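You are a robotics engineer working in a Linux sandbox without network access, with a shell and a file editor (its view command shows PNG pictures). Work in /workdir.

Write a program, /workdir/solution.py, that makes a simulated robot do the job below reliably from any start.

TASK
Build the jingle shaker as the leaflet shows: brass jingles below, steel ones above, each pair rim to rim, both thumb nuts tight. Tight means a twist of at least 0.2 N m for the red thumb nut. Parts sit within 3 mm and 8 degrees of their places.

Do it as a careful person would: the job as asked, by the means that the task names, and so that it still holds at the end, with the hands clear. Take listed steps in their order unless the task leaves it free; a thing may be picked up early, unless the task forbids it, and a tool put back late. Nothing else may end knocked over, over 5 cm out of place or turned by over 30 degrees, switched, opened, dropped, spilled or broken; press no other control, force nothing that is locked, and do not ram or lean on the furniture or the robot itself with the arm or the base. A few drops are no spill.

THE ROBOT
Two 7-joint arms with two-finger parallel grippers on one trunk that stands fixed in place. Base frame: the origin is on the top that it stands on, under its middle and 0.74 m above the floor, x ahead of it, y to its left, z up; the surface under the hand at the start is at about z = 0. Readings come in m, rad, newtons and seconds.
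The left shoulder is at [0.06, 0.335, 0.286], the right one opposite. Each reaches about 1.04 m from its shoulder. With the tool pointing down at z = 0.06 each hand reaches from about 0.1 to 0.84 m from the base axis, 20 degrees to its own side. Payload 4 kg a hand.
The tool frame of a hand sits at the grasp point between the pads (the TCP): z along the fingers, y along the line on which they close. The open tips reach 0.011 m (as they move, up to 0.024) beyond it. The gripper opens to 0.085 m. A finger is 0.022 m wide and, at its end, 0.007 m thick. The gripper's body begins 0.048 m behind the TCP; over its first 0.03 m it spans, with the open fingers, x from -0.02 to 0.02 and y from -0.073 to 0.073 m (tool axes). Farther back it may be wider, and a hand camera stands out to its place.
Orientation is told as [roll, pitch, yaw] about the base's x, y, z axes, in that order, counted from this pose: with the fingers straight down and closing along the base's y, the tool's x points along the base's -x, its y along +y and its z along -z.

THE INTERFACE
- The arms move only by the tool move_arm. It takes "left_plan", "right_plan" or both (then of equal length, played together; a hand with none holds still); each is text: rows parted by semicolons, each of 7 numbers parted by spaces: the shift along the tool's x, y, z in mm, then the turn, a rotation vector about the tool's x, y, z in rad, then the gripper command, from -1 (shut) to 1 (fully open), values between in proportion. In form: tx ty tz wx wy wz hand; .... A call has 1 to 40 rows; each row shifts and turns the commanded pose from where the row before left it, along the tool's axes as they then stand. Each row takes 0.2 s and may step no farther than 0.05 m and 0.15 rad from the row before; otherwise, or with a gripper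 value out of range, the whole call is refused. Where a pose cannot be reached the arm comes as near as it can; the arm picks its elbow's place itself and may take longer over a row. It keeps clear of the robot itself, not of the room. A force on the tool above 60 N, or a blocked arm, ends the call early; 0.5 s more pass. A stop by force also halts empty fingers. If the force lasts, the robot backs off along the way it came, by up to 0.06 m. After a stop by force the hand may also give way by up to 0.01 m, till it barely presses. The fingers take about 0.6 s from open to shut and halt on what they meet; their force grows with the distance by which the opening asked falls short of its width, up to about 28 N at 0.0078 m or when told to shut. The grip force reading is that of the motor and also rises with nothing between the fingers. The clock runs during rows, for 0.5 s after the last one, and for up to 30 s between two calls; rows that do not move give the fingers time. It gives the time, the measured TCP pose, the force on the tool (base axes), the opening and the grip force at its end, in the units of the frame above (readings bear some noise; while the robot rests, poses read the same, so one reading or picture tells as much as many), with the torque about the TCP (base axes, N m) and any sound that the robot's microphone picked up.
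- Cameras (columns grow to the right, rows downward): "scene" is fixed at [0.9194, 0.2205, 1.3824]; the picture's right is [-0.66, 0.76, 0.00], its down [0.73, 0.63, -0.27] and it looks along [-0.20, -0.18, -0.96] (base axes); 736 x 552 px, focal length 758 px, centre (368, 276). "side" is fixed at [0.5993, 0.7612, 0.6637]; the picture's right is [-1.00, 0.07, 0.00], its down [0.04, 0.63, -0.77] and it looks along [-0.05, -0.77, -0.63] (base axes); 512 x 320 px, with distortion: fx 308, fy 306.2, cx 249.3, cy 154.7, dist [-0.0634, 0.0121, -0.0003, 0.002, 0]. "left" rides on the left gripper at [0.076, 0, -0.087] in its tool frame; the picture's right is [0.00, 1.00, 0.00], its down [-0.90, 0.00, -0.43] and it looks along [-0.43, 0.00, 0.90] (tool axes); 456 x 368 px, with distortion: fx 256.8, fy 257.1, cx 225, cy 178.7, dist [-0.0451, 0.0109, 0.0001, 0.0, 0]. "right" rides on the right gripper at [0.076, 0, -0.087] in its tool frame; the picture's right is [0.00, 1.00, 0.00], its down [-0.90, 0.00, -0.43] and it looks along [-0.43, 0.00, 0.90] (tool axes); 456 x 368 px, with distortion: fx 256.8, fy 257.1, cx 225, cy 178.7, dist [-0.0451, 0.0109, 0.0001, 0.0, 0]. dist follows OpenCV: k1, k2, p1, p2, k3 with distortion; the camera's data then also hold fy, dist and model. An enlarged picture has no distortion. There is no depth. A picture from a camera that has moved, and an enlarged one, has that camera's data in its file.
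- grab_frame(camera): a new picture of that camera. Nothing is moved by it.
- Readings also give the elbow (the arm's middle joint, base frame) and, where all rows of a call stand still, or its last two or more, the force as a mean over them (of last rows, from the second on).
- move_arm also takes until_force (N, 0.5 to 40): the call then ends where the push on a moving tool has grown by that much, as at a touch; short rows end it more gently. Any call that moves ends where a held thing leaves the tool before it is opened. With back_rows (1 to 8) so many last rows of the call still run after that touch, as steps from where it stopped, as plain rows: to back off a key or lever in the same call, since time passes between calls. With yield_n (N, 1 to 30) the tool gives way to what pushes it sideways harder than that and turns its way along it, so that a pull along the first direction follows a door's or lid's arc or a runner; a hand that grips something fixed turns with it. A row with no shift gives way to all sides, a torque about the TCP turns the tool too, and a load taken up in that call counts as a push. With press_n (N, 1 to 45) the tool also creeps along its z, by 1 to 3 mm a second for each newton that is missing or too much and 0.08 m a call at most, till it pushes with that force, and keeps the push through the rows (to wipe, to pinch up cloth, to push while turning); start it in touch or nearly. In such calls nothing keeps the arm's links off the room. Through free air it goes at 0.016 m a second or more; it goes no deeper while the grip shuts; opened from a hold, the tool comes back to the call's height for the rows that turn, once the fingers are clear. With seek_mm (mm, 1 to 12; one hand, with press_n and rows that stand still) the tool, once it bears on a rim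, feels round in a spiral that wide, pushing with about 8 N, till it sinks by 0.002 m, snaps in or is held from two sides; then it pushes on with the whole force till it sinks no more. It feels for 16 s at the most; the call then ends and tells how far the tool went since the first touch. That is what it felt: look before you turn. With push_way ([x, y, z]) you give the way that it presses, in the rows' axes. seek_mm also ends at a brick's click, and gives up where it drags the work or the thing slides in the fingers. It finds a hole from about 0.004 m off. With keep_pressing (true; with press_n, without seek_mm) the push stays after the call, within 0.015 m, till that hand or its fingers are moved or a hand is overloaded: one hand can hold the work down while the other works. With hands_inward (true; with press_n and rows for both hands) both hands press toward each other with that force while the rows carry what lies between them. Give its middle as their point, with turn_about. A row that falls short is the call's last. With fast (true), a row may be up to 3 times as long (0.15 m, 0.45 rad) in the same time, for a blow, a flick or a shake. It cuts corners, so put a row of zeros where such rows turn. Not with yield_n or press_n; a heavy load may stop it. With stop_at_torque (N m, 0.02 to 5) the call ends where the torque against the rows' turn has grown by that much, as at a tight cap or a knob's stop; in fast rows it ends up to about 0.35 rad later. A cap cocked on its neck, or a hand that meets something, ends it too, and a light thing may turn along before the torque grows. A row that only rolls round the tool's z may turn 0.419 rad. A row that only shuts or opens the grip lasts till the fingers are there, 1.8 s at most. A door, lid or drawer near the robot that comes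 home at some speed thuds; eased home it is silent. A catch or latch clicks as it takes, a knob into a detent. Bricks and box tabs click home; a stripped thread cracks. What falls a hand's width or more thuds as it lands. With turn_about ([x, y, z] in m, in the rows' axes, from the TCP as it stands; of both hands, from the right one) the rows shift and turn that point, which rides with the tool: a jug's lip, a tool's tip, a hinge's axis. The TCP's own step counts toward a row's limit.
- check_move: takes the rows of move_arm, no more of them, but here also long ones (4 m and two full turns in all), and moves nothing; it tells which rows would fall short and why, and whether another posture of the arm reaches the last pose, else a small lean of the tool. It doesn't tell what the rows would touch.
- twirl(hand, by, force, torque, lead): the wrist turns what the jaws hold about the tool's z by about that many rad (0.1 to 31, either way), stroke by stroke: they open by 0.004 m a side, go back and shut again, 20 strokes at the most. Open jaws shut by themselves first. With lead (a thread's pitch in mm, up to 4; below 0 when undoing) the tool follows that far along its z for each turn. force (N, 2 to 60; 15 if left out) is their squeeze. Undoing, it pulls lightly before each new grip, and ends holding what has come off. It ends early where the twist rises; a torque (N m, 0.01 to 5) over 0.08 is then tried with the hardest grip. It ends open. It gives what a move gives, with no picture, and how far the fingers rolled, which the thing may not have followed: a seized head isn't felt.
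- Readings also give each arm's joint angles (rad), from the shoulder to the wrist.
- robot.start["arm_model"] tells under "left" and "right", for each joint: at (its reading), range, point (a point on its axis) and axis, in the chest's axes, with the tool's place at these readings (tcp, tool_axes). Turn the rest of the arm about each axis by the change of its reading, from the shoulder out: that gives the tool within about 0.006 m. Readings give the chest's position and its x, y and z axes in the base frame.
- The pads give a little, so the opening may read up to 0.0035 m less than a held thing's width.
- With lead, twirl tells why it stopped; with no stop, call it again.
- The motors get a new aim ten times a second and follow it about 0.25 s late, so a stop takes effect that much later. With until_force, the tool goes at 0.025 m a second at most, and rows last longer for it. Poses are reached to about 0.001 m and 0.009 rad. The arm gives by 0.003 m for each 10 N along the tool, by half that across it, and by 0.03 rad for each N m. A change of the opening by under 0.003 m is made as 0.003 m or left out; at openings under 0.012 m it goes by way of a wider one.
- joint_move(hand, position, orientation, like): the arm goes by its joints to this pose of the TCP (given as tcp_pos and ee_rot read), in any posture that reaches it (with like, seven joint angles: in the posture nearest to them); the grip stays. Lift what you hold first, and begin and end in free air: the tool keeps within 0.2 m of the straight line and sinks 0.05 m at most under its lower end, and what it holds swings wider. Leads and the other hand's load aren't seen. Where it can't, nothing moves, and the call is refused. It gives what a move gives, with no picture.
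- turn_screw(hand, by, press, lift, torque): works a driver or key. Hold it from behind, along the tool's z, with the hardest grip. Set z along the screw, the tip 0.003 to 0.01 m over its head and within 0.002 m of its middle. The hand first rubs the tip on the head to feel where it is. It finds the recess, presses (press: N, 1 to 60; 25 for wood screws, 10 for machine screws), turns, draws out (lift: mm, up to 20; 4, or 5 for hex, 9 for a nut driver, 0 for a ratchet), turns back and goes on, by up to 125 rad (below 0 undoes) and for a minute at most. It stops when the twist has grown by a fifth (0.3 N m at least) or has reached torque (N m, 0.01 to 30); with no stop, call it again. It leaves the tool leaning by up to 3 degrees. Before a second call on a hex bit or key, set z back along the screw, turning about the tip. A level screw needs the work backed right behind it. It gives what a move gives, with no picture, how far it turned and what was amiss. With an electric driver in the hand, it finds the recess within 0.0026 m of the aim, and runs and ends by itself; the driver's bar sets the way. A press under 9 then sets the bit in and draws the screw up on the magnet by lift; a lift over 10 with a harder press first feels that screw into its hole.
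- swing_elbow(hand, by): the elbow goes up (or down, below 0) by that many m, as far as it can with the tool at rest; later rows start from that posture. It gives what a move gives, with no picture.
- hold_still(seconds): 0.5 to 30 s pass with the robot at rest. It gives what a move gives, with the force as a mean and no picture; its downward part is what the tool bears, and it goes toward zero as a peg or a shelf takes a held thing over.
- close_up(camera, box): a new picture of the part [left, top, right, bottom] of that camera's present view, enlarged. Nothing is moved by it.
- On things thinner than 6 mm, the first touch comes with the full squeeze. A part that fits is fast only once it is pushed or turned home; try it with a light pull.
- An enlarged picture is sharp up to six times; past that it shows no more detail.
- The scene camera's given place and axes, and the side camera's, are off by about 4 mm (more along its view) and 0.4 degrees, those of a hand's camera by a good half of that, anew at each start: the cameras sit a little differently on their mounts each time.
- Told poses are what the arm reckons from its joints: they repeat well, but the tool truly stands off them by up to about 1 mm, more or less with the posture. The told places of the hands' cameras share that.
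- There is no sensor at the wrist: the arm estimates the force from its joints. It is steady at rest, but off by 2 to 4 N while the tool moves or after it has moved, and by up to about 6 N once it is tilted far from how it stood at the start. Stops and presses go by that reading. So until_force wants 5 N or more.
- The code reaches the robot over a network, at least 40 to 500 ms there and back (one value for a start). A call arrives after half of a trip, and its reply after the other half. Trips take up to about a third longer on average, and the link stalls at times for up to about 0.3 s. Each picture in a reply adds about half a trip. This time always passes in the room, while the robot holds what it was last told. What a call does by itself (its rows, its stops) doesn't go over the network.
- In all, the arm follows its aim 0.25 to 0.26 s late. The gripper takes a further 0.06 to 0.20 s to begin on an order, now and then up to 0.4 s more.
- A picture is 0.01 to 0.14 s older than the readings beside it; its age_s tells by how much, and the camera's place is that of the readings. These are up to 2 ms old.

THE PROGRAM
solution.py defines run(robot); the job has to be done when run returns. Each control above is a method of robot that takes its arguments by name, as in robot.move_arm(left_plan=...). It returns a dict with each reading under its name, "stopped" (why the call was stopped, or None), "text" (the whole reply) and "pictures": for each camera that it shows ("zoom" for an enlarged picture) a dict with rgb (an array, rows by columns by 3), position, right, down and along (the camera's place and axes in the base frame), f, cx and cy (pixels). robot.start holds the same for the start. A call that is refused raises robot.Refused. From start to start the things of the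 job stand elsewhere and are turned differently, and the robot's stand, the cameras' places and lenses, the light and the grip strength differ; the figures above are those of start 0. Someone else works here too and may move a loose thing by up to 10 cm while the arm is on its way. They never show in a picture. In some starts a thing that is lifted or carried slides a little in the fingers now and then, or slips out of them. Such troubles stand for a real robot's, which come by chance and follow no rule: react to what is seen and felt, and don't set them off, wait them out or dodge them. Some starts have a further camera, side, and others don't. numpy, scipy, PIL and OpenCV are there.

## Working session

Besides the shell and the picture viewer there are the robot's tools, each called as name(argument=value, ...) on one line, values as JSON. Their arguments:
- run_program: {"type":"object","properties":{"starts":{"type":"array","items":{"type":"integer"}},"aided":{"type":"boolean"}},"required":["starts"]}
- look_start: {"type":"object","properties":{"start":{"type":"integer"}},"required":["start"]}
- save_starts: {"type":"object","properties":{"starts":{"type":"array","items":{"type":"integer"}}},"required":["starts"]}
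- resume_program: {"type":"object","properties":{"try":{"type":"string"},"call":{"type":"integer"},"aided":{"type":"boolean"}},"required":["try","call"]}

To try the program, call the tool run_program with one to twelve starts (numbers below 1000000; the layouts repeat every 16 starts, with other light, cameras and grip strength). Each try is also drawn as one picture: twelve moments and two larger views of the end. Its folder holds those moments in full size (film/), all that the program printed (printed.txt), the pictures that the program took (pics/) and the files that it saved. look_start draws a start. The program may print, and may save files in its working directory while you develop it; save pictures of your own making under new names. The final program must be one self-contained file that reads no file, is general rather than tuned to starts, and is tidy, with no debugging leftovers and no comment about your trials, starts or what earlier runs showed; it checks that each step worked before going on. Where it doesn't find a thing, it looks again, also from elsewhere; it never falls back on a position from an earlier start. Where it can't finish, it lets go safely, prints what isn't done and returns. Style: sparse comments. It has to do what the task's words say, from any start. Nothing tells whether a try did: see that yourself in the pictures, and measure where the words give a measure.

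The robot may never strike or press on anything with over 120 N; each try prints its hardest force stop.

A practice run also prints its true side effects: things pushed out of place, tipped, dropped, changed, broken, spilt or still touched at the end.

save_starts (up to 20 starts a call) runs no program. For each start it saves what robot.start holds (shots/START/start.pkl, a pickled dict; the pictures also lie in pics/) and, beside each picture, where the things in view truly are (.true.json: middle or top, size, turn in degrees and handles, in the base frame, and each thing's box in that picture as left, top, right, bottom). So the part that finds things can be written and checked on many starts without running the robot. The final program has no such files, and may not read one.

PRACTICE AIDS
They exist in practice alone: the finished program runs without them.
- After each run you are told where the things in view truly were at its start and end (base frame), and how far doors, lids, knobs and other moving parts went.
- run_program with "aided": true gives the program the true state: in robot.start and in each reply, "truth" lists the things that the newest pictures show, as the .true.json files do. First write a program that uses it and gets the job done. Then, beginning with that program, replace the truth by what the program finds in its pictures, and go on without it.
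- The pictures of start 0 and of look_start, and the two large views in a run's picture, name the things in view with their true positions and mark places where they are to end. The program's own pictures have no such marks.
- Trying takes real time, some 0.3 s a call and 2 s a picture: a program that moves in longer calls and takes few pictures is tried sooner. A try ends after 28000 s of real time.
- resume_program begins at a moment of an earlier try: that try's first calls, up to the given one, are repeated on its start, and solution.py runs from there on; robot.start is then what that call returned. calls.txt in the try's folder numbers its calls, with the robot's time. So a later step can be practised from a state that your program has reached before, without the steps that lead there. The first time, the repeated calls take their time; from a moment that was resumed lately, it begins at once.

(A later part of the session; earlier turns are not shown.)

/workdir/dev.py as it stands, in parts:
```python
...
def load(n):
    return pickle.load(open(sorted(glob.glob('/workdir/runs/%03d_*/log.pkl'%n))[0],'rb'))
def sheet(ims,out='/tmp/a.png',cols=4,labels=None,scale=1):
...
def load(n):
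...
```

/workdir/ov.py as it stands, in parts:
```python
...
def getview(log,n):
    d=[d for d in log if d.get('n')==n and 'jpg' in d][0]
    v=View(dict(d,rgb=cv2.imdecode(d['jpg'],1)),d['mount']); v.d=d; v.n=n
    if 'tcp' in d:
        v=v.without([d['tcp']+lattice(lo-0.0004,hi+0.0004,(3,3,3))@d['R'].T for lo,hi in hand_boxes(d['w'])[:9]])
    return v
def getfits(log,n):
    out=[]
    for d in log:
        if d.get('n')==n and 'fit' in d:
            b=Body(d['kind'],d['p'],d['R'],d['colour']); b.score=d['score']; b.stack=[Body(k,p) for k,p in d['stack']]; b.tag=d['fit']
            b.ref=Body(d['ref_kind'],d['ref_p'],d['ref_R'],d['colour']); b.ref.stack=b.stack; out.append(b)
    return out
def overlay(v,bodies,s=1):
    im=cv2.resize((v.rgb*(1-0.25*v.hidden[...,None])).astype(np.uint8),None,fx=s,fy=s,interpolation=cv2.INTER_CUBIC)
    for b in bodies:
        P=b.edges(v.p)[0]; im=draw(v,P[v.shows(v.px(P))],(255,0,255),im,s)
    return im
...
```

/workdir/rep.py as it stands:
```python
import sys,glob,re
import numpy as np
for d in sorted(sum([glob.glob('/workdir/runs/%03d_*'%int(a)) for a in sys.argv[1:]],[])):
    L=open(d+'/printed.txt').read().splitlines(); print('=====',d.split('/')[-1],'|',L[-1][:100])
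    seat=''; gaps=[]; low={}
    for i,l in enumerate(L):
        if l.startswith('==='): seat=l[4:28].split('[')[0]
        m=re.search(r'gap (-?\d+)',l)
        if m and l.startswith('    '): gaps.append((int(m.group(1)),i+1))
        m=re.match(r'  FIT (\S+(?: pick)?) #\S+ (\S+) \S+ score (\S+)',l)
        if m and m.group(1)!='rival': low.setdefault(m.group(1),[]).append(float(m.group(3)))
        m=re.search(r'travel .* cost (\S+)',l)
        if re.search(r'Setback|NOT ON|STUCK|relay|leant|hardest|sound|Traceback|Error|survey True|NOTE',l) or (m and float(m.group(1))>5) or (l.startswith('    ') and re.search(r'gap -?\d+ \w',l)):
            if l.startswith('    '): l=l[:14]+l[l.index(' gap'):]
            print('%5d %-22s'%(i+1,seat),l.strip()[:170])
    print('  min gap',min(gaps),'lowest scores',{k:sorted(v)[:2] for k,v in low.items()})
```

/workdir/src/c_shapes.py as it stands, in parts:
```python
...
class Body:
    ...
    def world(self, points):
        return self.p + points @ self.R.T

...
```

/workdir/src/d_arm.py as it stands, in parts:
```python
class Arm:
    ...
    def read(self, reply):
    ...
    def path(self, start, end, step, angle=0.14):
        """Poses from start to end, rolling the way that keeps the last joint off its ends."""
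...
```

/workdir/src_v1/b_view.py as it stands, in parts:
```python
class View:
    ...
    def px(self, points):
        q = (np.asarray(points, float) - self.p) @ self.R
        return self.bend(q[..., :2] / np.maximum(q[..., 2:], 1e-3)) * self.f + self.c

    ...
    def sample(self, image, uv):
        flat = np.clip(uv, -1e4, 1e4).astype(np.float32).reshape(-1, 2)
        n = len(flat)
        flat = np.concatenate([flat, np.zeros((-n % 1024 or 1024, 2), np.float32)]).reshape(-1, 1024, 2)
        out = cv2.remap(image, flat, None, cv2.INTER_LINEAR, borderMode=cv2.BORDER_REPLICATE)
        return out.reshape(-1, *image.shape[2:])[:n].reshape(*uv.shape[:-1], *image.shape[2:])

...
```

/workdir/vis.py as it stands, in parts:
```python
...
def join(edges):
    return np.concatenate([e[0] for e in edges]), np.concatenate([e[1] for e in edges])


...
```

```bash
cd /workdir && python rep.py 17 2>&1 | tail -18 | cut -c1-220; cat dev.py sol.py
```

```text
===== 017_start8 | The shaker is built and both nuts are tight.
  239 SEAT 6 black spacer    relay 2.2206 9.2791 left [0.01  0.    0.018] 1.5716 [0.6075 0.053  0.01  ] [0. 1. 0.]
  261 SEAT 6 black spacer    relay 12.5223 0.0373 right [0.0091 0.     0.0139] 1.9916 [0.5725 0.1175 0.026 ] [-0. -0.  1.]
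  606 SEAT 16 black spacer   NOT ON False 0.0027 0.0107
  620 SEAT 16 black spacer   NOT ON False 0.0023 0.0061
  776 TIGHTEN t 877.1        r 1014.9 [ gap 69 stopped in row 7 (right hand): the torque grew by the amount asked; the commanded pose is
  781 TIGHTEN t 877.1        r 1025.5 [ gap 93 stopped in row 4 (right hand): the torque grew by the amount asked; the commanded pose is
  783 TIGHTEN t 877.1        NOTE twists [0.37 0.34]
  830 TIGHTEN t 1032.2       l 1119.7 [ gap 77 stopped in row 5 (left hand): the torque grew by the amount asked; the commanded pose is n
  837 TIGHTEN t 1032.2       NOTE twists [-0.02  0.04]
  853 TIGHTEN t 1032.2       l 1162.8 [ gap 73 stopped in row 3 (left hand): the torque grew by the amount asked; the commanded pose is n
  860 TIGHTEN t 1032.2       NOTE twists [-0.01 -0.03]
  874 TIGHTEN t 1032.2       l 1203.7 [ gap 77 stopped in row 7 (left hand): the torque grew by the amount asked; the commanded pose is n
  881 TIGHTEN t 1032.2       NOTE twists [0.   0.05]
  886 TIGHTEN t 1032.2       Setback: the nut is not tight
  914 TIGHTEN t 1032.2       l 1269.2 [ gap 73 stopped in row 3 (left hand): the torque grew by the amount asked; the commanded pose is n
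  924 TIGHTEN t 1032.2       NOTE twists [0.17 0.19 0.24]
  min gap (40, 333) lowest scores {'sight_frame': [0.68, 0.71], 'inspect': [0.77, 0.77], 'before pick': [0.73, 0.75], 'hold': [0.71, 0.72], 'post': [0.69, 0.72], 'seat': [0.53, 0.68], 'nut': [0.72, 0.73]}
import pickle, glob, numpy as np, cv2
from PIL import Image
def load(n):
    return pickle.load(open(sorted(glob.glob('/workdir/runs/%03d_*/log.pkl'%n))[0],'rb'))
def sheet(ims,out='/tmp/a.png',cols=4,labels=None,scale=1):
    ims=[cv2.resize(np.ascontiguousarray(i),None,fx=scale,fy=scale,interpolation=cv2.INTER_AREA if scale<1 else cv2.INTER_CUBIC) for i in ims]
    h=max(i.shape[0] for i in ims); w=max(i.shape[1] for i in ims)
    rows=-(-len(ims)//cols); M=np.zeros((rows*h,cols*w,3),np.uint8)
    for k,i in enumerate(ims):
        if i.ndim==2: i=np.dstack([i]*3)
        i=np.ascontiguousarray(i.astype(np.uint8))
        if labels is not None: cv2.putText(i,str(labels[k]),(3,14),0,0.45,(255,0,255),1)
        M[k//cols*h:k//cols*h+i.shape[0],k%cols*w:k%cols*w+i.shape[1]]=i
    Image.fromarray(M).save(out)
def draw(view,P,col=(255,0,255),im=None,s=1):
    if im is None:
        im=cv2.resize(view.rgb.astype(np.uint8),None,fx=s,fy=s,interpolation=cv2.INTER_CUBIC)
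    for u,v in (view.px(P)+0.5)*s-0.5:
        if 0<=u<im.shape[1]-1 and 0<=v<im.shape[0]-1: im[int(round(v)),int(round(u))]=col
    return im
def load(n):
    f=open(rundir(n)+'/log.pkl','rb'); out=[]
    while True:
        try: d=pickle.load(f)
        except Exception: break
        if isinstance(d,list): return d
        out.append(d)
    return out

def rundir(n):
    a=str(n).split('.')
    return sorted(glob.glob('/workdir/runs/%03d_start%s'%(int(a[0]),a[1] if len(a)>1 else '*')))[0]
import glob,pickle
exec('\n\n\n'.join(open(f).read() for f in sorted(glob.glob('/workdir/src/[a-z]_*.py'))))
from dev import load,sheet,draw
FIX={k:np.array(v)/1e3 for k,v in dict(left=[0.13,-2.43,-0.98,0.37,-3.13,4.28],right=[3.1,0.34,1.03,3.06,-0.56,2.0]).items()}
```

```bash
cd /workdir && grep -n "FIT inspect.*nut" runs/017_start2/printed.txt | head -8; grep -n "FIT inspect.*nut" runs/017_start12/printed.txt | head -8; grep -n "FIT inspect.*nut" runs/017_start0/printed.txt runs/017_start4/printed.txt runs/017_start1/printed.txt| head -20; sed -n 926,975p runs/017_start4/printed.txt | cut -c1-250
```

```text
648:  FIT inspect #140 nut red score 0.73 [496.5 210.   23.3] d [ 1.6 -0.  -4.2] tilt 0.5 
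679:  FIT inspect #146 nut red score 0.45 [354.3 256.5  14.1] d [-15.7   4.4  -6. ] tilt 89.3 
687:  FIT inspect #148 nut red score 0.47 [353.8 256.6  13.8] d [-16.2   4.4  -6. ] tilt 91.4 
715:  FIT inspect #158 nut red score 0.48 [353.6 256.6  13.6] d [-16.4   4.5  -6.2] tilt 91.7 
724:  FIT inspect #160 nut red score 0.49 [353.4 256.5  13.8] d [-16.6   4.4  -6. ] tilt 91.5 
732:  FIT inspect #162 nut red score 0.45 [354.2 256.6  14.2] d [-15.8   4.6  -5.9] tilt 89.4 
760:  FIT inspect #172 nut red score 0.46 [353.7 256.7  13.8] d [-16.3   4.5  -6.1] tilt 91.1 
769:  FIT inspect #174 nut red score 0.47 [353.7 256.6  13.7] d [-16.3   4.4  -6.2] tilt 90.8 
628:  FIT inspect #139 nut red score 0.77 [489.5 218.4  23.5] d [ 4.6 -1.6 -4. ] tilt 0.6 
659:  FIT inspect #145 nut red score 0.53 [351.9 268.4  12.5] d [-13.    1.9  -7.4] tilt 91.3 
667:  FIT inspect #147 nut red score 0.47 [351.2 268.5  11.9] d [-13.7   2.   -7.9] tilt 91.4 
695:  FIT inspect #157 nut red score 0.49 [351.5 268.8  11.8] d [-13.4   2.3  -8. ] tilt 90.9 
704:  FIT inspect #159 nut red score 0.53 [351.8 268.3  13. ] d [-13.1   1.8  -6.9] tilt 91.5 
712:  FIT inspect #161 nut red score 0.50 [351.6 268.6  12.1] d [-13.3   2.1  -7.7] tilt 91.6 
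740:  FIT inspect #171 nut red score 0.53 [351.7 268.7  12.4] d [-13.3   2.2  -7.5] tilt 91.2 
749:  FIT inspect #173 nut red score 0.47 [353.1 268.1  14.7] d [-11.9   1.7  -5.5] tilt 88.7 
runs/017_start0/printed.txt:669:  FIT inspect #146 nut red score 0.77 [485.5 225.4  23.2] d [ 3.1  0.4 -4.3] tilt 0.5 
runs/017_start0/printed.txt:696:  FIT inspect #152 nut red score 0.78 [347.9 215.8  16.9] d [  0.1   1.  -10.2] tilt 16.8 
runs/017_start4/printed.txt:700:  FIT inspect #149 nut red score 0.81 [514.7 222.3  23.3] d [-0.2 -0.2 -4.2] tilt 0.5 
runs/017_start4/printed.txt:722:  FIT inspect #152 nut red score 0.81 [514.7 223.3  23.5] d [-0.3  0.7 -4. ] tilt 0.4 
runs/017_start4/printed.txt:749:  FIT inspect #158 nut red score 0.76 [368.1 203.5  14.6] d [ -4.4   3.4 -12.9] tilt 0.6 
runs/017_start4/printed.txt:768:  FIT inspect #161 nut red score 0.77 [367.8 203.5  14.7] d [ -4.7   3.5 -12.8] tilt 0.5 
runs/017_start1/printed.txt:786:  FIT inspect #164 nut red score 0.71 [679.1 152.9  16.2] d [ -2.4   2.  -11. ] tilt 17.0 
runs/017_start1/printed.txt:807:  FIT inspect #167 nut red score 0.80 [576.3 247.2  23.2] d [-1.2 -0.3 -4.3] tilt 0.6 
runs/017_start1/printed.txt:834:  FIT inspect #173 nut red score 0.74 [450.  240.7  23.4] d [ 0.1 -1.9 -4.1] tilt 0.8 
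NOTE twists [0.33 0.4 ]
    r 1320.2 [ 0.6241 -0.084   0.1534] e [-0.5 -0.5 -0.2] [-3  0  1] F [ 0.9  0.3 -0.6] Tz 0.0 w 0.0365 0.1 q [ 0.1  1.  -0.8  1.   0.7  1.4 -0.6] ed 120 gap 67  
  FIT nut #177 nut red score 0.81 [624.5 -85.4 104.5] d [-0.1 -1.9 -0.9] tilt 0.8 
    l 1322.5 [ 0.402  -0.0864  0.1227] e [-0.4  0.3  0.7] [-4 -1  1] F [-1.8  0.6  1.6] Tz 0.06 w 0.0365 0.0 q [ 1.   0.6  0.   1.9  0.5  0.4 -0.9] ed 5 gap 110  
    l 1323.9 [ 0.4018 -0.0864  0.1431] e [-0.6  0.3  0.9] [-5 -3  1] F [-1.7  0.5 -0.6] Tz -0.03 w 0.0365 0.1 q [ 1.   0.5 -0.   1.8  0.5  0.5 -0.9] ed 10 gap 113  
=== TIGHTEN t 1323.9
stances [(5.9, 'left', 'handle'), (6.8, 'left', 'handle'), (8.4, 'left', 'nut')]
  travel right [ 0.47 -0.42  0.39] cost 0.0 1
    r 1327.2 [ 0.4718 -0.4218  0.3892] e [ 1.8 -1.8 -0.8] [ 4 -5  4] F [ 0.3  1.2 -0.5] Tz 0.2 w 0.0365 0.1 q [-0.8  0.4 -1.   1.3  0.3  1.6 -0.3] ed 98 gap 103  
  travel left [ 0.527  -0.0968  0.2015] cost 0.0 1
    l 1329.1 [ 0.5273 -0.0968  0.2018] e [0.3 0.  0.3] [-6 -3 -2] F [-0.2  1.4 -0.6] Tz -0.06 w 0.0562 0.1 q [ 0.5  0.8 -0.5  1.1  0.4  1.2 -0.2] ed 72 gap 110  
    l 1330.3 [ 0.5269 -0.0967  0.2017] e [-0.1  0.1  0.2] [-4 -4 -2] F [-0.2  1.4 -0.7] Tz -0.07 w 0.0562 0.0 q [ 0.5  0.8 -0.5  1.1  0.4  1.2 -0.2] ed 72 gap 110  
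  FIT sight_frame #178 frame None score 0.87 [516.3 -88.1  -0. ] d [-0.5 -1.5 -0. ] tilt 0.0 yaw 1.33
stances [(5.8, 'left', 'handle'), (6.6, 'left', 'handle'), (8.4, 'left', 'nut')]
  travel left [0.47 0.42 0.39] cost 0.0 1
    l 1334.7 [0.469  0.4213 0.389 ] e [-1.   1.3 -1. ] [-7 -2  3] F [ 1.9 -0.4 -0.7] Tz -0.12 w 0.0562 0.1 q [-0.4  0.3 -0.2  1.3  0.1  1.6 -0. ] ed 19 gap 130  
  travel right [ 0.6978 -0.0839  0.0568] cost 0.0 1
    r 1338.7 [ 0.6971 -0.0836  0.0555] e [-0.7  0.3 -1.3] [3 5 5] F [ 1.1  0.3 -0.7] Tz 0.0 w 0.0543 0.1 q [ 0.1  1.1 -0.7  1.1  0.8  1.  -0.8] ed 114 gap 57  
    r 1339.9 [ 0.6971 -0.0837  0.0557] e [-0.7  0.2 -1.1] [3 5 5] F [ 1.1  0.3 -0.5] Tz -0.01 w 0.0543 0.0 q [ 0.1  1.1 -0.7  1.1  0.8  1.  -0.8] ed 114 gap 57  
    r 1341.1 [ 0.6975 -0.0835  0.0437] e [-0.3  0.4 -1.1] [3 5 5] F [0.6 0.2 0.1] Tz 0.01 w 0.0543 0.0 q [ 0.1  1.1 -0.7  1.1  0.8  1.  -0.8] ed 114 gap 56  
    r 1343.5 [ 0.6969 -0.0849  0.0331] e [-0.9 -1.   6.3] [2 6 2] F [ 1.4 -0.2  1.4] Tz 0.02 w 0.0543 0.2 q [ 0.1  1.1 -0.7  1.1  0.8  1.  -0.8] ed 113 gap 55 stopped in row 6 (right hand): the force on the tool changed by as much as was asked; the  
Setback: the fingers met something at the handle
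    r 1348.7 [ 0.6971 -0.0845  0.1379] e [ 0.2  0.5 -0.8] [0 0 0] F [ 0.9  0.5 -1.3] Tz -0.2 w 0.0543 0.0 q [ 0.1  1.  -0.7  1.   0.8  1.2 -0.7] ed 107 gap 64  
  travel right [ 0.47 -0.42  0.39] cost 0.0 1
    r 1351.9 [ 0.4693 -0.4196  0.3902] e [-0.7  0.4  0.2] [-4 -3  2] F [ 1.1  1.3 -0.1] Tz -0.03 w 0.0543 0.0 q [-0.8  0.4 -1.   1.3  0.3  1.6 -0.3] ed 94 gap 103  
survey False (0.902439534664154, array([ 0.52, -0.09,  0.  ]), 0.024999999999999998) True
loose
stances [(5.8, 'left', 'handle'), (6.6, 'left', 'handle'), (8.4, 'left', 'nut')]
  travel left [ 0.5265 -0.0983  0.2015] cost 0.0 1
    l 1363.0 [ 0.5269 -0.0988  0.2025] e [ 0.4 -0.5  1. ] [ 1 -1  1] F [ 0.4  0.8 -0.1] Tz -0.05 w 0.0562 0.0 q [ 0.5  0.8 -0.5  1.1  0.4  1.2 -0.2] ed 70 gap 105  
    l 1364.3 [ 0.5268 -0.0988  0.2024] e [ 0.3 -0.5  0.9] [ 1 -1  1] F [ 0.4  0.9 -0.2] Tz -0.08 w 0.0562 0.0 q [ 0.5  0.8 -0.5  1.1  0.4  1.2 -0.2] ed 70 gap 105  
  FIT sight_frame #180 frame None score 0.86 [516.6 -88.1  -0. ] d [ 0.2 -0.  -0. ] tilt 0.0 yaw 1.37
stances [(5.8, 'left', 'handle'), (6.6, 'left', 'handle'), (8.4, 'left', 'nut')]
  travel left [0.47 0.42 0.39] cost 0.0 1
    l 1368.7 [0.4701 0.4203 0.3897] e [ 0.1  0.3 -0.3] [-4  1  3] F [ 0.1  0.2 -0.6] Tz -0.05 w 0.0562 0.2 q [-0.4  0.3 -0.2  1.3  0.1  1.6 -0. ] ed 19 gap 125  
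  travel right [ 0.698  -0.0838  0.0568] cost 0.0 1
    r 1372.6 [ 0.6969 -0.0836  0.0563] e [-1.1  0.2 -0.5] [-3 -1 -4] F [ 1.6 -0.1  0.2] Tz -0.01 w 0.0543 0.1 q [ 0.1  1.1 -0.7  1.1  0.8  1.  -0.8] ed 110 gap 60  
    r 1373.8 [ 0.6982 -0.0834  0.0565] e [ 0.2  0.4 -0.3] [-2  1 -5] F [ 0.9  0.5 -1. ] Tz -0.02 w 0.0543 0.1 q [ 0.1  1.1 -0.7  1.1  0.8  1.  -0.8] ed 109 gap 60  
    r 1375.0 [ 0.6972 -0.0835  0.0447] e [-0.8  0.3 -0.1] [-2  1 -5] F [ 0.7 -0.1  1. ] Tz 0.08 w 0.0543 0.0 q [ 0.1  1.1 -0.6  1.1  0.8  1.  -0.8] ed 108 gap 59  
    r 1377.0 [ 0.6976 -0.0832  0.0332] e [-0.4  0.6  6.4] [2 4 6] F [-4.  -1.6 10.2] Tz 0.13 w 0.0543 0.0 q [ 0.1  1.1 -0.7  1.1  0.8  1.  -0.8] ed 114 gap 58  
Setback: the fingers met something at the handle
    r 1382.2 [ 0.6971 -0.0835  0.1318] e [-0.5 -0.4 -6.9] [-4 -7 -3] F [ 1.7  0.  -0.5] Tz -0.02 w 0.0543 0.0 q [ 0.1  1.  -0.7  1.   0.7  1.2 -0.7] ed 106 gap 67  
Setback: the right arm did not get where it was sent
    r 1386.1 [ 0.6969 -0.0842  0.1382] e [-0.1 -0.7 -0.5] [0 0 0] F [ 1.1 -0.3 -1.6] Tz -0.02 w 0.0543 0.1 q [ 0.1  1.  -0.7  1.   0.8  1.2 -0.8] ed 109 gap 67  
  travel right [ 0.47 -0.42  0.39] cost 0.0 1
    r 1389.5 [ 0.4698 -0.4204  0.3893] e [-0.2 -0.4 -0.7] [ 6  3 -1] F [ 0.8 -0.3  0. ] Tz 0.07 w 0.0543 0.1 q [-0.8  0.4 -1.   1.3  0.3  1.6 -0.3] ed 97 gap 105  
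Not done. Parts not put on: none. Nuts not tight: 1.
```

```bash
cd /workdir && cat > /tmp/v.py <<'E'
import sys; sys.path.insert(0,'/workdir')
from ov import *
ims=[];lab=[]
for r,ns in (('17.2',[146,148]),('17.12',[145,147]),('17.0',[152,146]),('17.1',[164]),('17.4',[158])):
    log=load(r)
    for n in ns:
        v=getview(log,n); f=getfits(log,n)
        ims.append(overlay(v,[],456/v.w)); lab.append(r+' #%d '%n+' '.join('%s %.2f'%(b.tag,b.score) for b in f))
sheet(ims,cols=4,labels=lab)
E
python /tmp/v.py; cp /tmp/a.png /tmp/b.png; python ov.py 17.4 "[178,179]" 2 2
```

```text
(no output)
```

View /tmp/b.png

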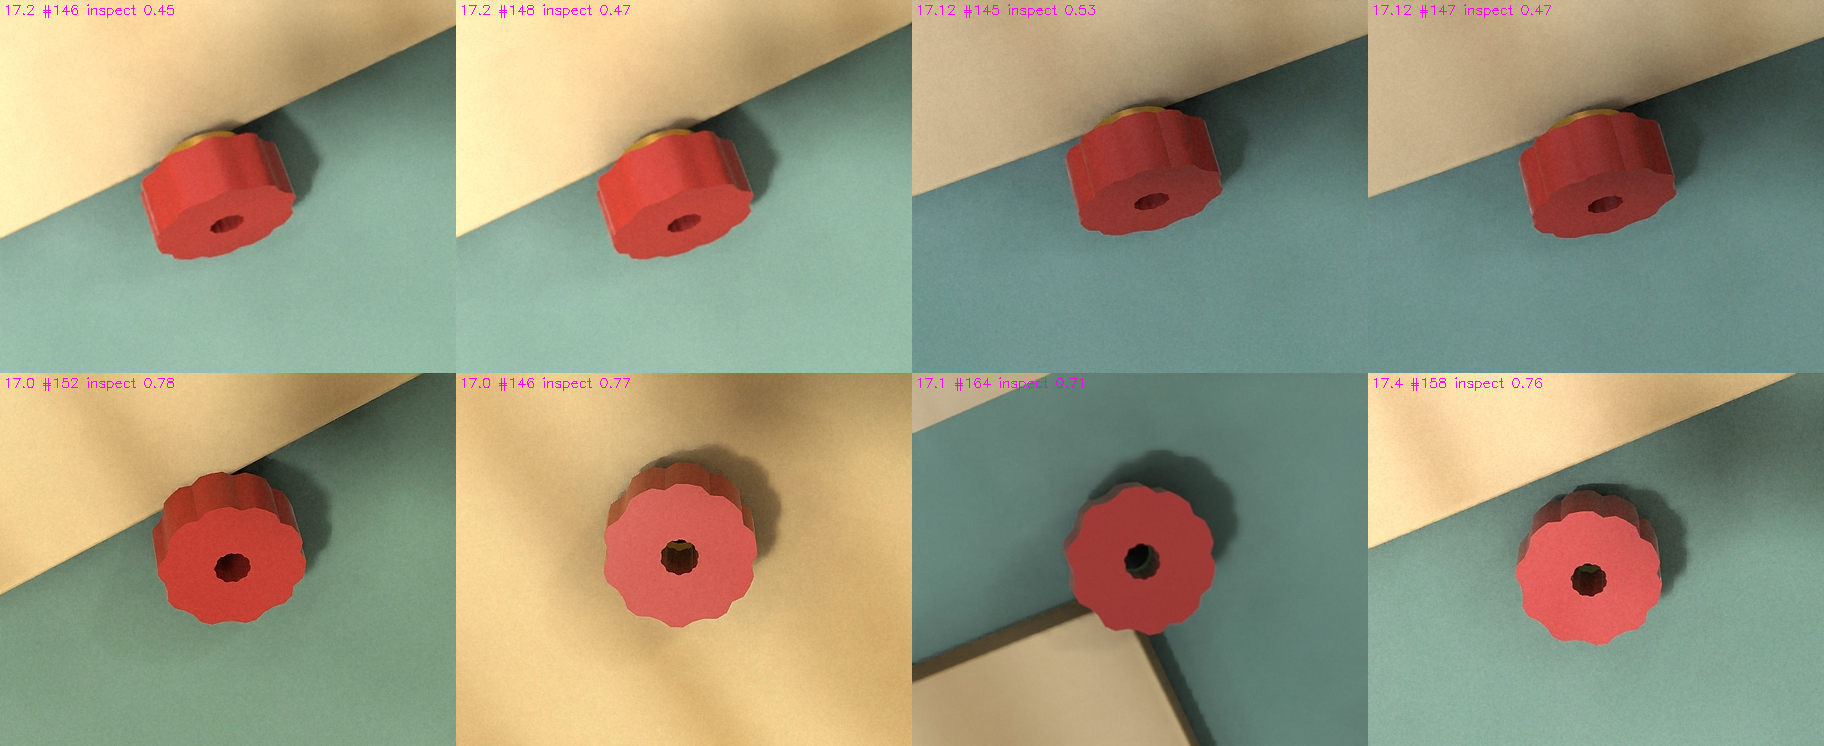

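View /tmp/a.png

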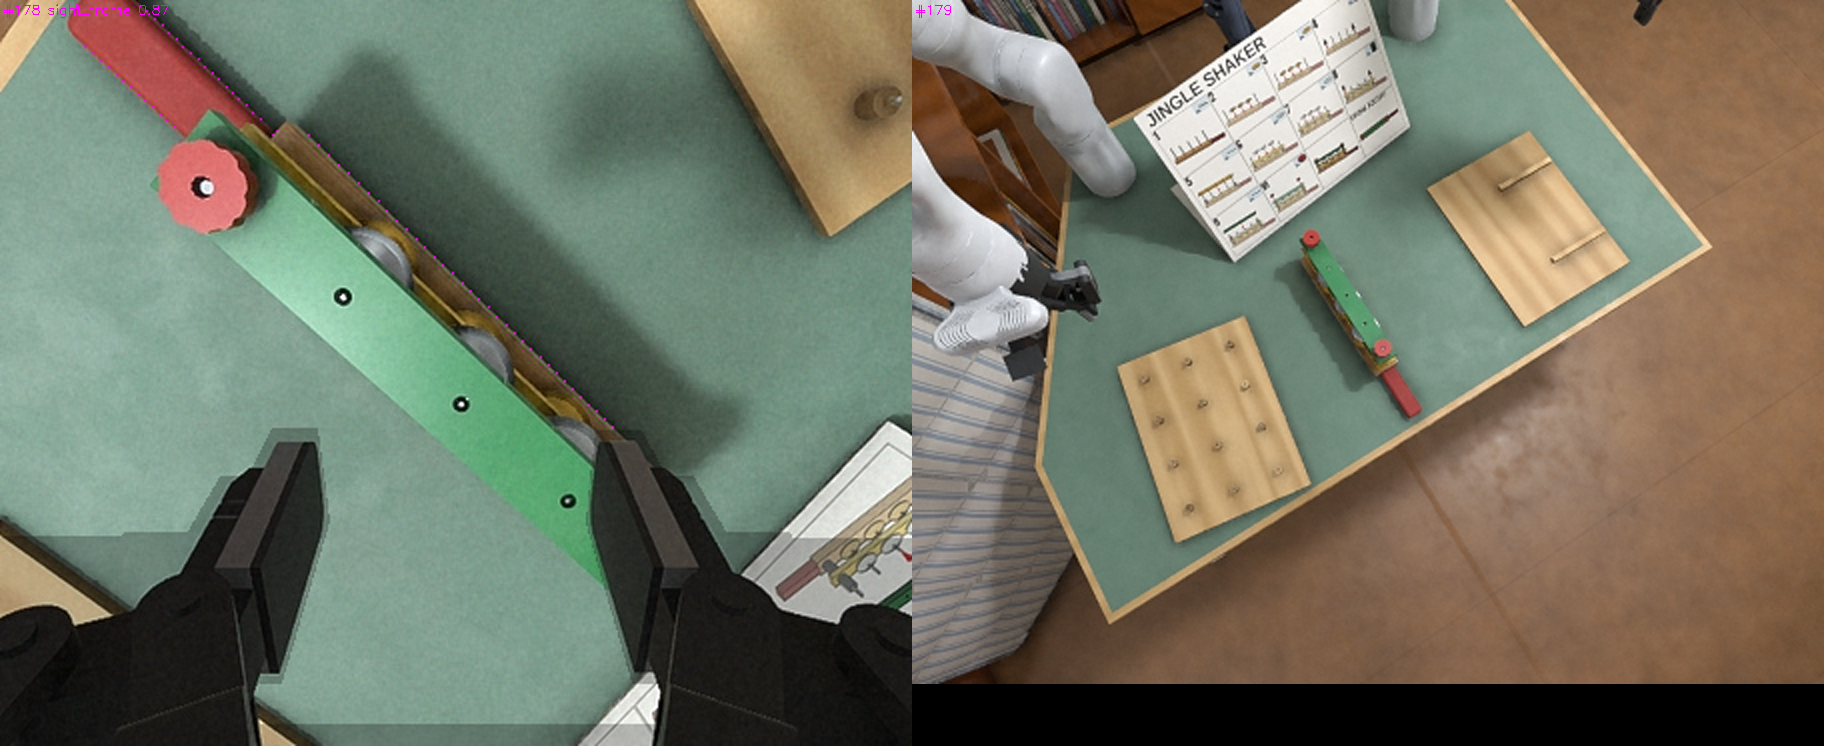

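```bash
cd /workdir && grep -n "FIT hold.*nut\|FIT before pick.*nut\|FIT nut" runs/017_start0/printed.txt runs/017_start8/printed.txt | head -30; cat > /tmp/v.py <<'E'
import sys; sys.path.insert(0,'/workdir')
from ov import *
ims=[];lab=[]
for r,ns in (('17.2',[148]),('17.12',[145]),('17.0',[147,149])):
    log=load(r)
    for n in ns:
        v=getview(log,n); f=[b for b in getfits(log,n) if b.kind=='nut']
        im=overlay(v,f,3); c=(v.px(f[0].middle)*3).astype(int); h=450
        im=cv2.copyMakeBorder(im,h,h,h,h,0)[c[1]:c[1]+2*h,c[0]:c[0]+2*h]
        ims.append(im); lab.append(r+' #%d '%n+' '.join('%s %.2f'%(b.tag,b.score) for b in f))
sheet(ims,cols=2,labels=lab)
E
python /tmp/v.py
```

```text
runs/017_start0/printed.txt:674:  FIT before pick #147 nut red score 0.78 [485.3 225.5  23.6] d [-0.2  0.1  0.4] tilt 0.8 
runs/017_start0/printed.txt:683:  FIT hold #149 nut red score 0.75 [381.5  42.  131.7] d [ 0.5  0.2 -0.2] tilt 0.4 
runs/017_start0/printed.txt:688:  FIT hold #150 nut red score 0.75 [408.3  34.8 112.6] d [ 0.5 -0.   0.5] tilt 0.3 
runs/017_start0/printed.txt:703:  FIT before pick #153 nut red score 0.76 [346.8 215.7  16.4] d [-1.1 -0.1 -0.6] tilt 16.9 
runs/017_start0/printed.txt:712:  FIT hold #155 nut red score 0.76 [565.4 -94.1 132.2] d [ 0.  -0.1  0.4] tilt 0.3 
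runs/017_start0/printed.txt:717:  FIT hold #156 nut red score 0.71 [587.6 -84.6 112.6] d [0.5 0.5 0.7] tilt 0.5 
runs/017_start0/printed.txt:733:  FIT nut #159 nut red score 0.77 [407.4  34.5 110.6] d [-0.  -1.  -1.2] tilt 1.0 
runs/017_start0/printed.txt:740:  FIT nut #160 nut red score 0.75 [586.8 -84.9 110.4] d [ 0.1  0.1 -1.4] tilt 1.0 
runs/017_start0/printed.txt:761:  FIT nut #161 nut red score 0.75 [587.5 -84.4 109.6] d [ 0.8  0.6 -0.8] tilt 1.2 
runs/017_start0/printed.txt:802:  FIT nut #162 nut red score 0.79 [586.6 -84.5 104.7] d [-0.1  0.3 -5. ] tilt 0.8 
runs/017_start0/printed.txt:825:  FIT nut #164 nut red score 0.75 [408.   34.8 111.2] d [0.8 0.1 0.6] tilt 0.7 
runs/017_start0/printed.txt:870:  FIT nut #165 nut red score 0.76 [408.4  35.4 105.1] d [ 1.1  0.8 -6. ] tilt 0.4 
runs/017_start8/printed.txt:674:  FIT before pick #149 nut red score 0.76 [489.9 252.   23.8] d [-0.3  0.3  0.4] tilt 0.8 
runs/017_start8/printed.txt:683:  FIT hold #151 nut red score 0.79 [360.5  13.3 131.5] d [0.2 0.3 0.3] tilt 0.5 
runs/017_start8/printed.txt:688:  FIT hold #152 nut red score 0.72 [388.3  14.  111.6] d [1.1 0.  0.5] tilt 1.2 
runs/017_start8/printed.txt:703:  FIT before pick #155 nut red score 0.75 [379.1 264.4  23. ] d [ 1.2 -0.2 -0.8] tilt 0.7 
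runs/017_start8/printed.txt:712:  FIT hold #157 nut red score 0.71 [582.5 -66.  136.9] d [-0.1  0.3  0.7] tilt 1.3 
runs/017_start8/printed.txt:717:  FIT hold #158 nut red score 0.72 [596.9 -44.6 112.1] d [ 0.3 -0.3 -0.1] tilt 0.9 
runs/017_start8/printed.txt:733:  FIT nut #161 nut red score 0.75 [387.9  14.1 110.5] d [-0.9  0.4 -1.3] tilt 1.1 
runs/017_start8/printed.txt:740:  FIT nut #162 nut red score 0.73 [597.2 -45.1 110.5] d [ 0.5  0.1 -1.3] tilt 0.9 
runs/017_start8/printed.txt:785:  FIT nut #163 nut red score 0.79 [597.3 -44.9 105.1] d [ 0.7  0.3 -5.4] tilt 1.2 
runs/017_start8/printed.txt:808:  FIT nut #165 nut red score 0.72 [388.7  15.  110.7] d [-0.1  1.1  0.1] tilt 0.9 
runs/017_start8/printed.txt:841:  FIT nut #166 nut red score 0.78 [389.1  15.9 107.7] d [ 0.4  2.  -2.9] tilt 0.7 
runs/017_start8/printed.txt:864:  FIT nut #167 nut red score 0.75 [389.   16.4 106.3] d [ 0.2  2.4 -1.4] tilt 0.5 
runs/017_start8/printed.txt:883:  FIT nut #168 nut red score 0.73 [389.4  16.7 104.9] d [ 0.5  2.8 -1.4] tilt 0.4 
runs/017_start8/printed.txt:910:  FIT nut #171 nut red score 0.74 [389.4  16.6 105.5] d [0.1 1.  0.6] tilt 0.5 
runs/017_start8/printed.txt:926:  FIT nut #172 nut red score 0.73 [389.8  17.7 105. ] d [ 0.4  2.1 -0.4] tilt 0.4 
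```

View /tmp/a.png

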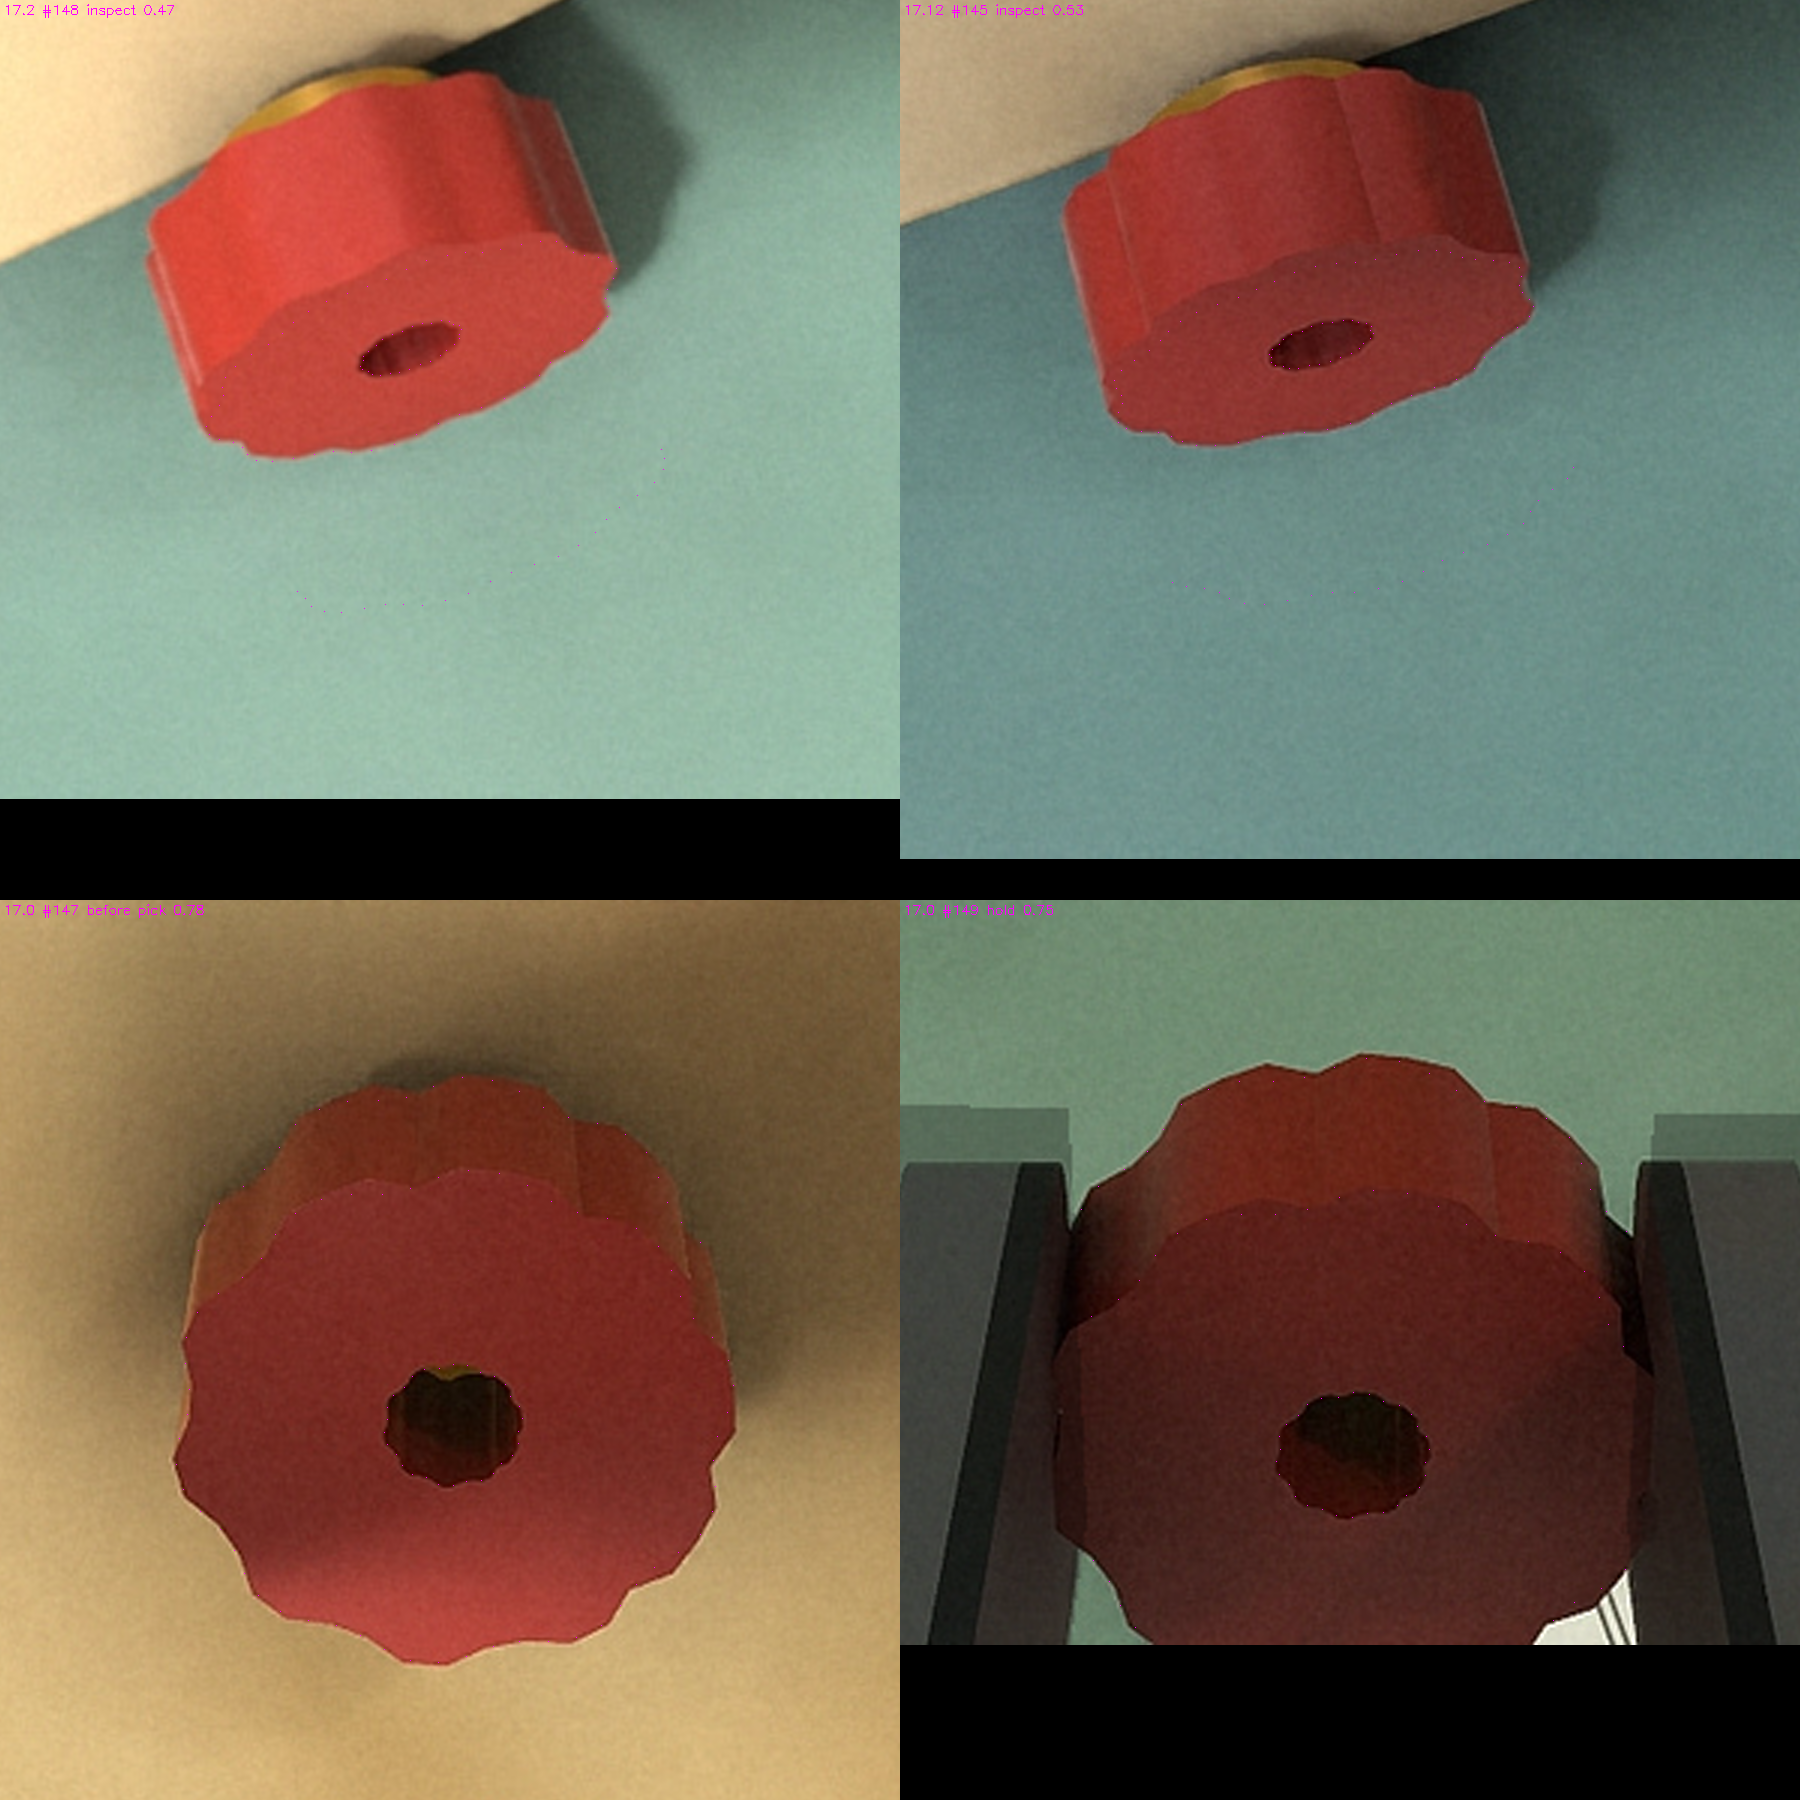

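```bash
cd /workdir && python - <<'E'
import re
s=open('dev.py').read()
s=s.replace("im[int(round(v)),int(round(u))]=col","im[int(round(v)):int(round(v))+1+(s>1.5),int(round(u)):int(round(u))+1+(s>1.5)]=col")
open('dev.py','w').write(s)
s=open('ov.py').read()
s=s.replace("(255,0,255),im,s)","(0,255,255) if b.kind=='nut' else (255,0,255),im,s)")
open('ov.py','w').write(s)
E
cat > /tmp/v.py <<'E'
import sys; sys.path.insert(0,'/workdir')
from ov import *
log=load('17.0'); 
for n in (147,):
    v=getview(log,n); b=getfits(log,n)[0]
    a=np.radians(np.arange(0,360,0.5)); rr=np.arange(0.0115,0.0145,0.00001)
    P=b.world(np.stack([rr[None]*np.cos(a)[:,None],rr[None]*np.sin(a)[:,None],0*rr[None]*a[:,None]],-1))
    c=v.sample(cv2.GaussianBlur(v.rgb,(0,0),0.7),v.px(P))
    from PIL import Image
    Image.fromarray(cv2.resize(np.clip(c*1.3,0,255).astype(np.uint8).transpose(1,0,2)[::-1].copy(),(1800,300))).save('/tmp/b.png')
E
python /tmp/v.py; python ov.py 17.11 "[156,157,147,148]" 2 2
```

```text
(no output)
```

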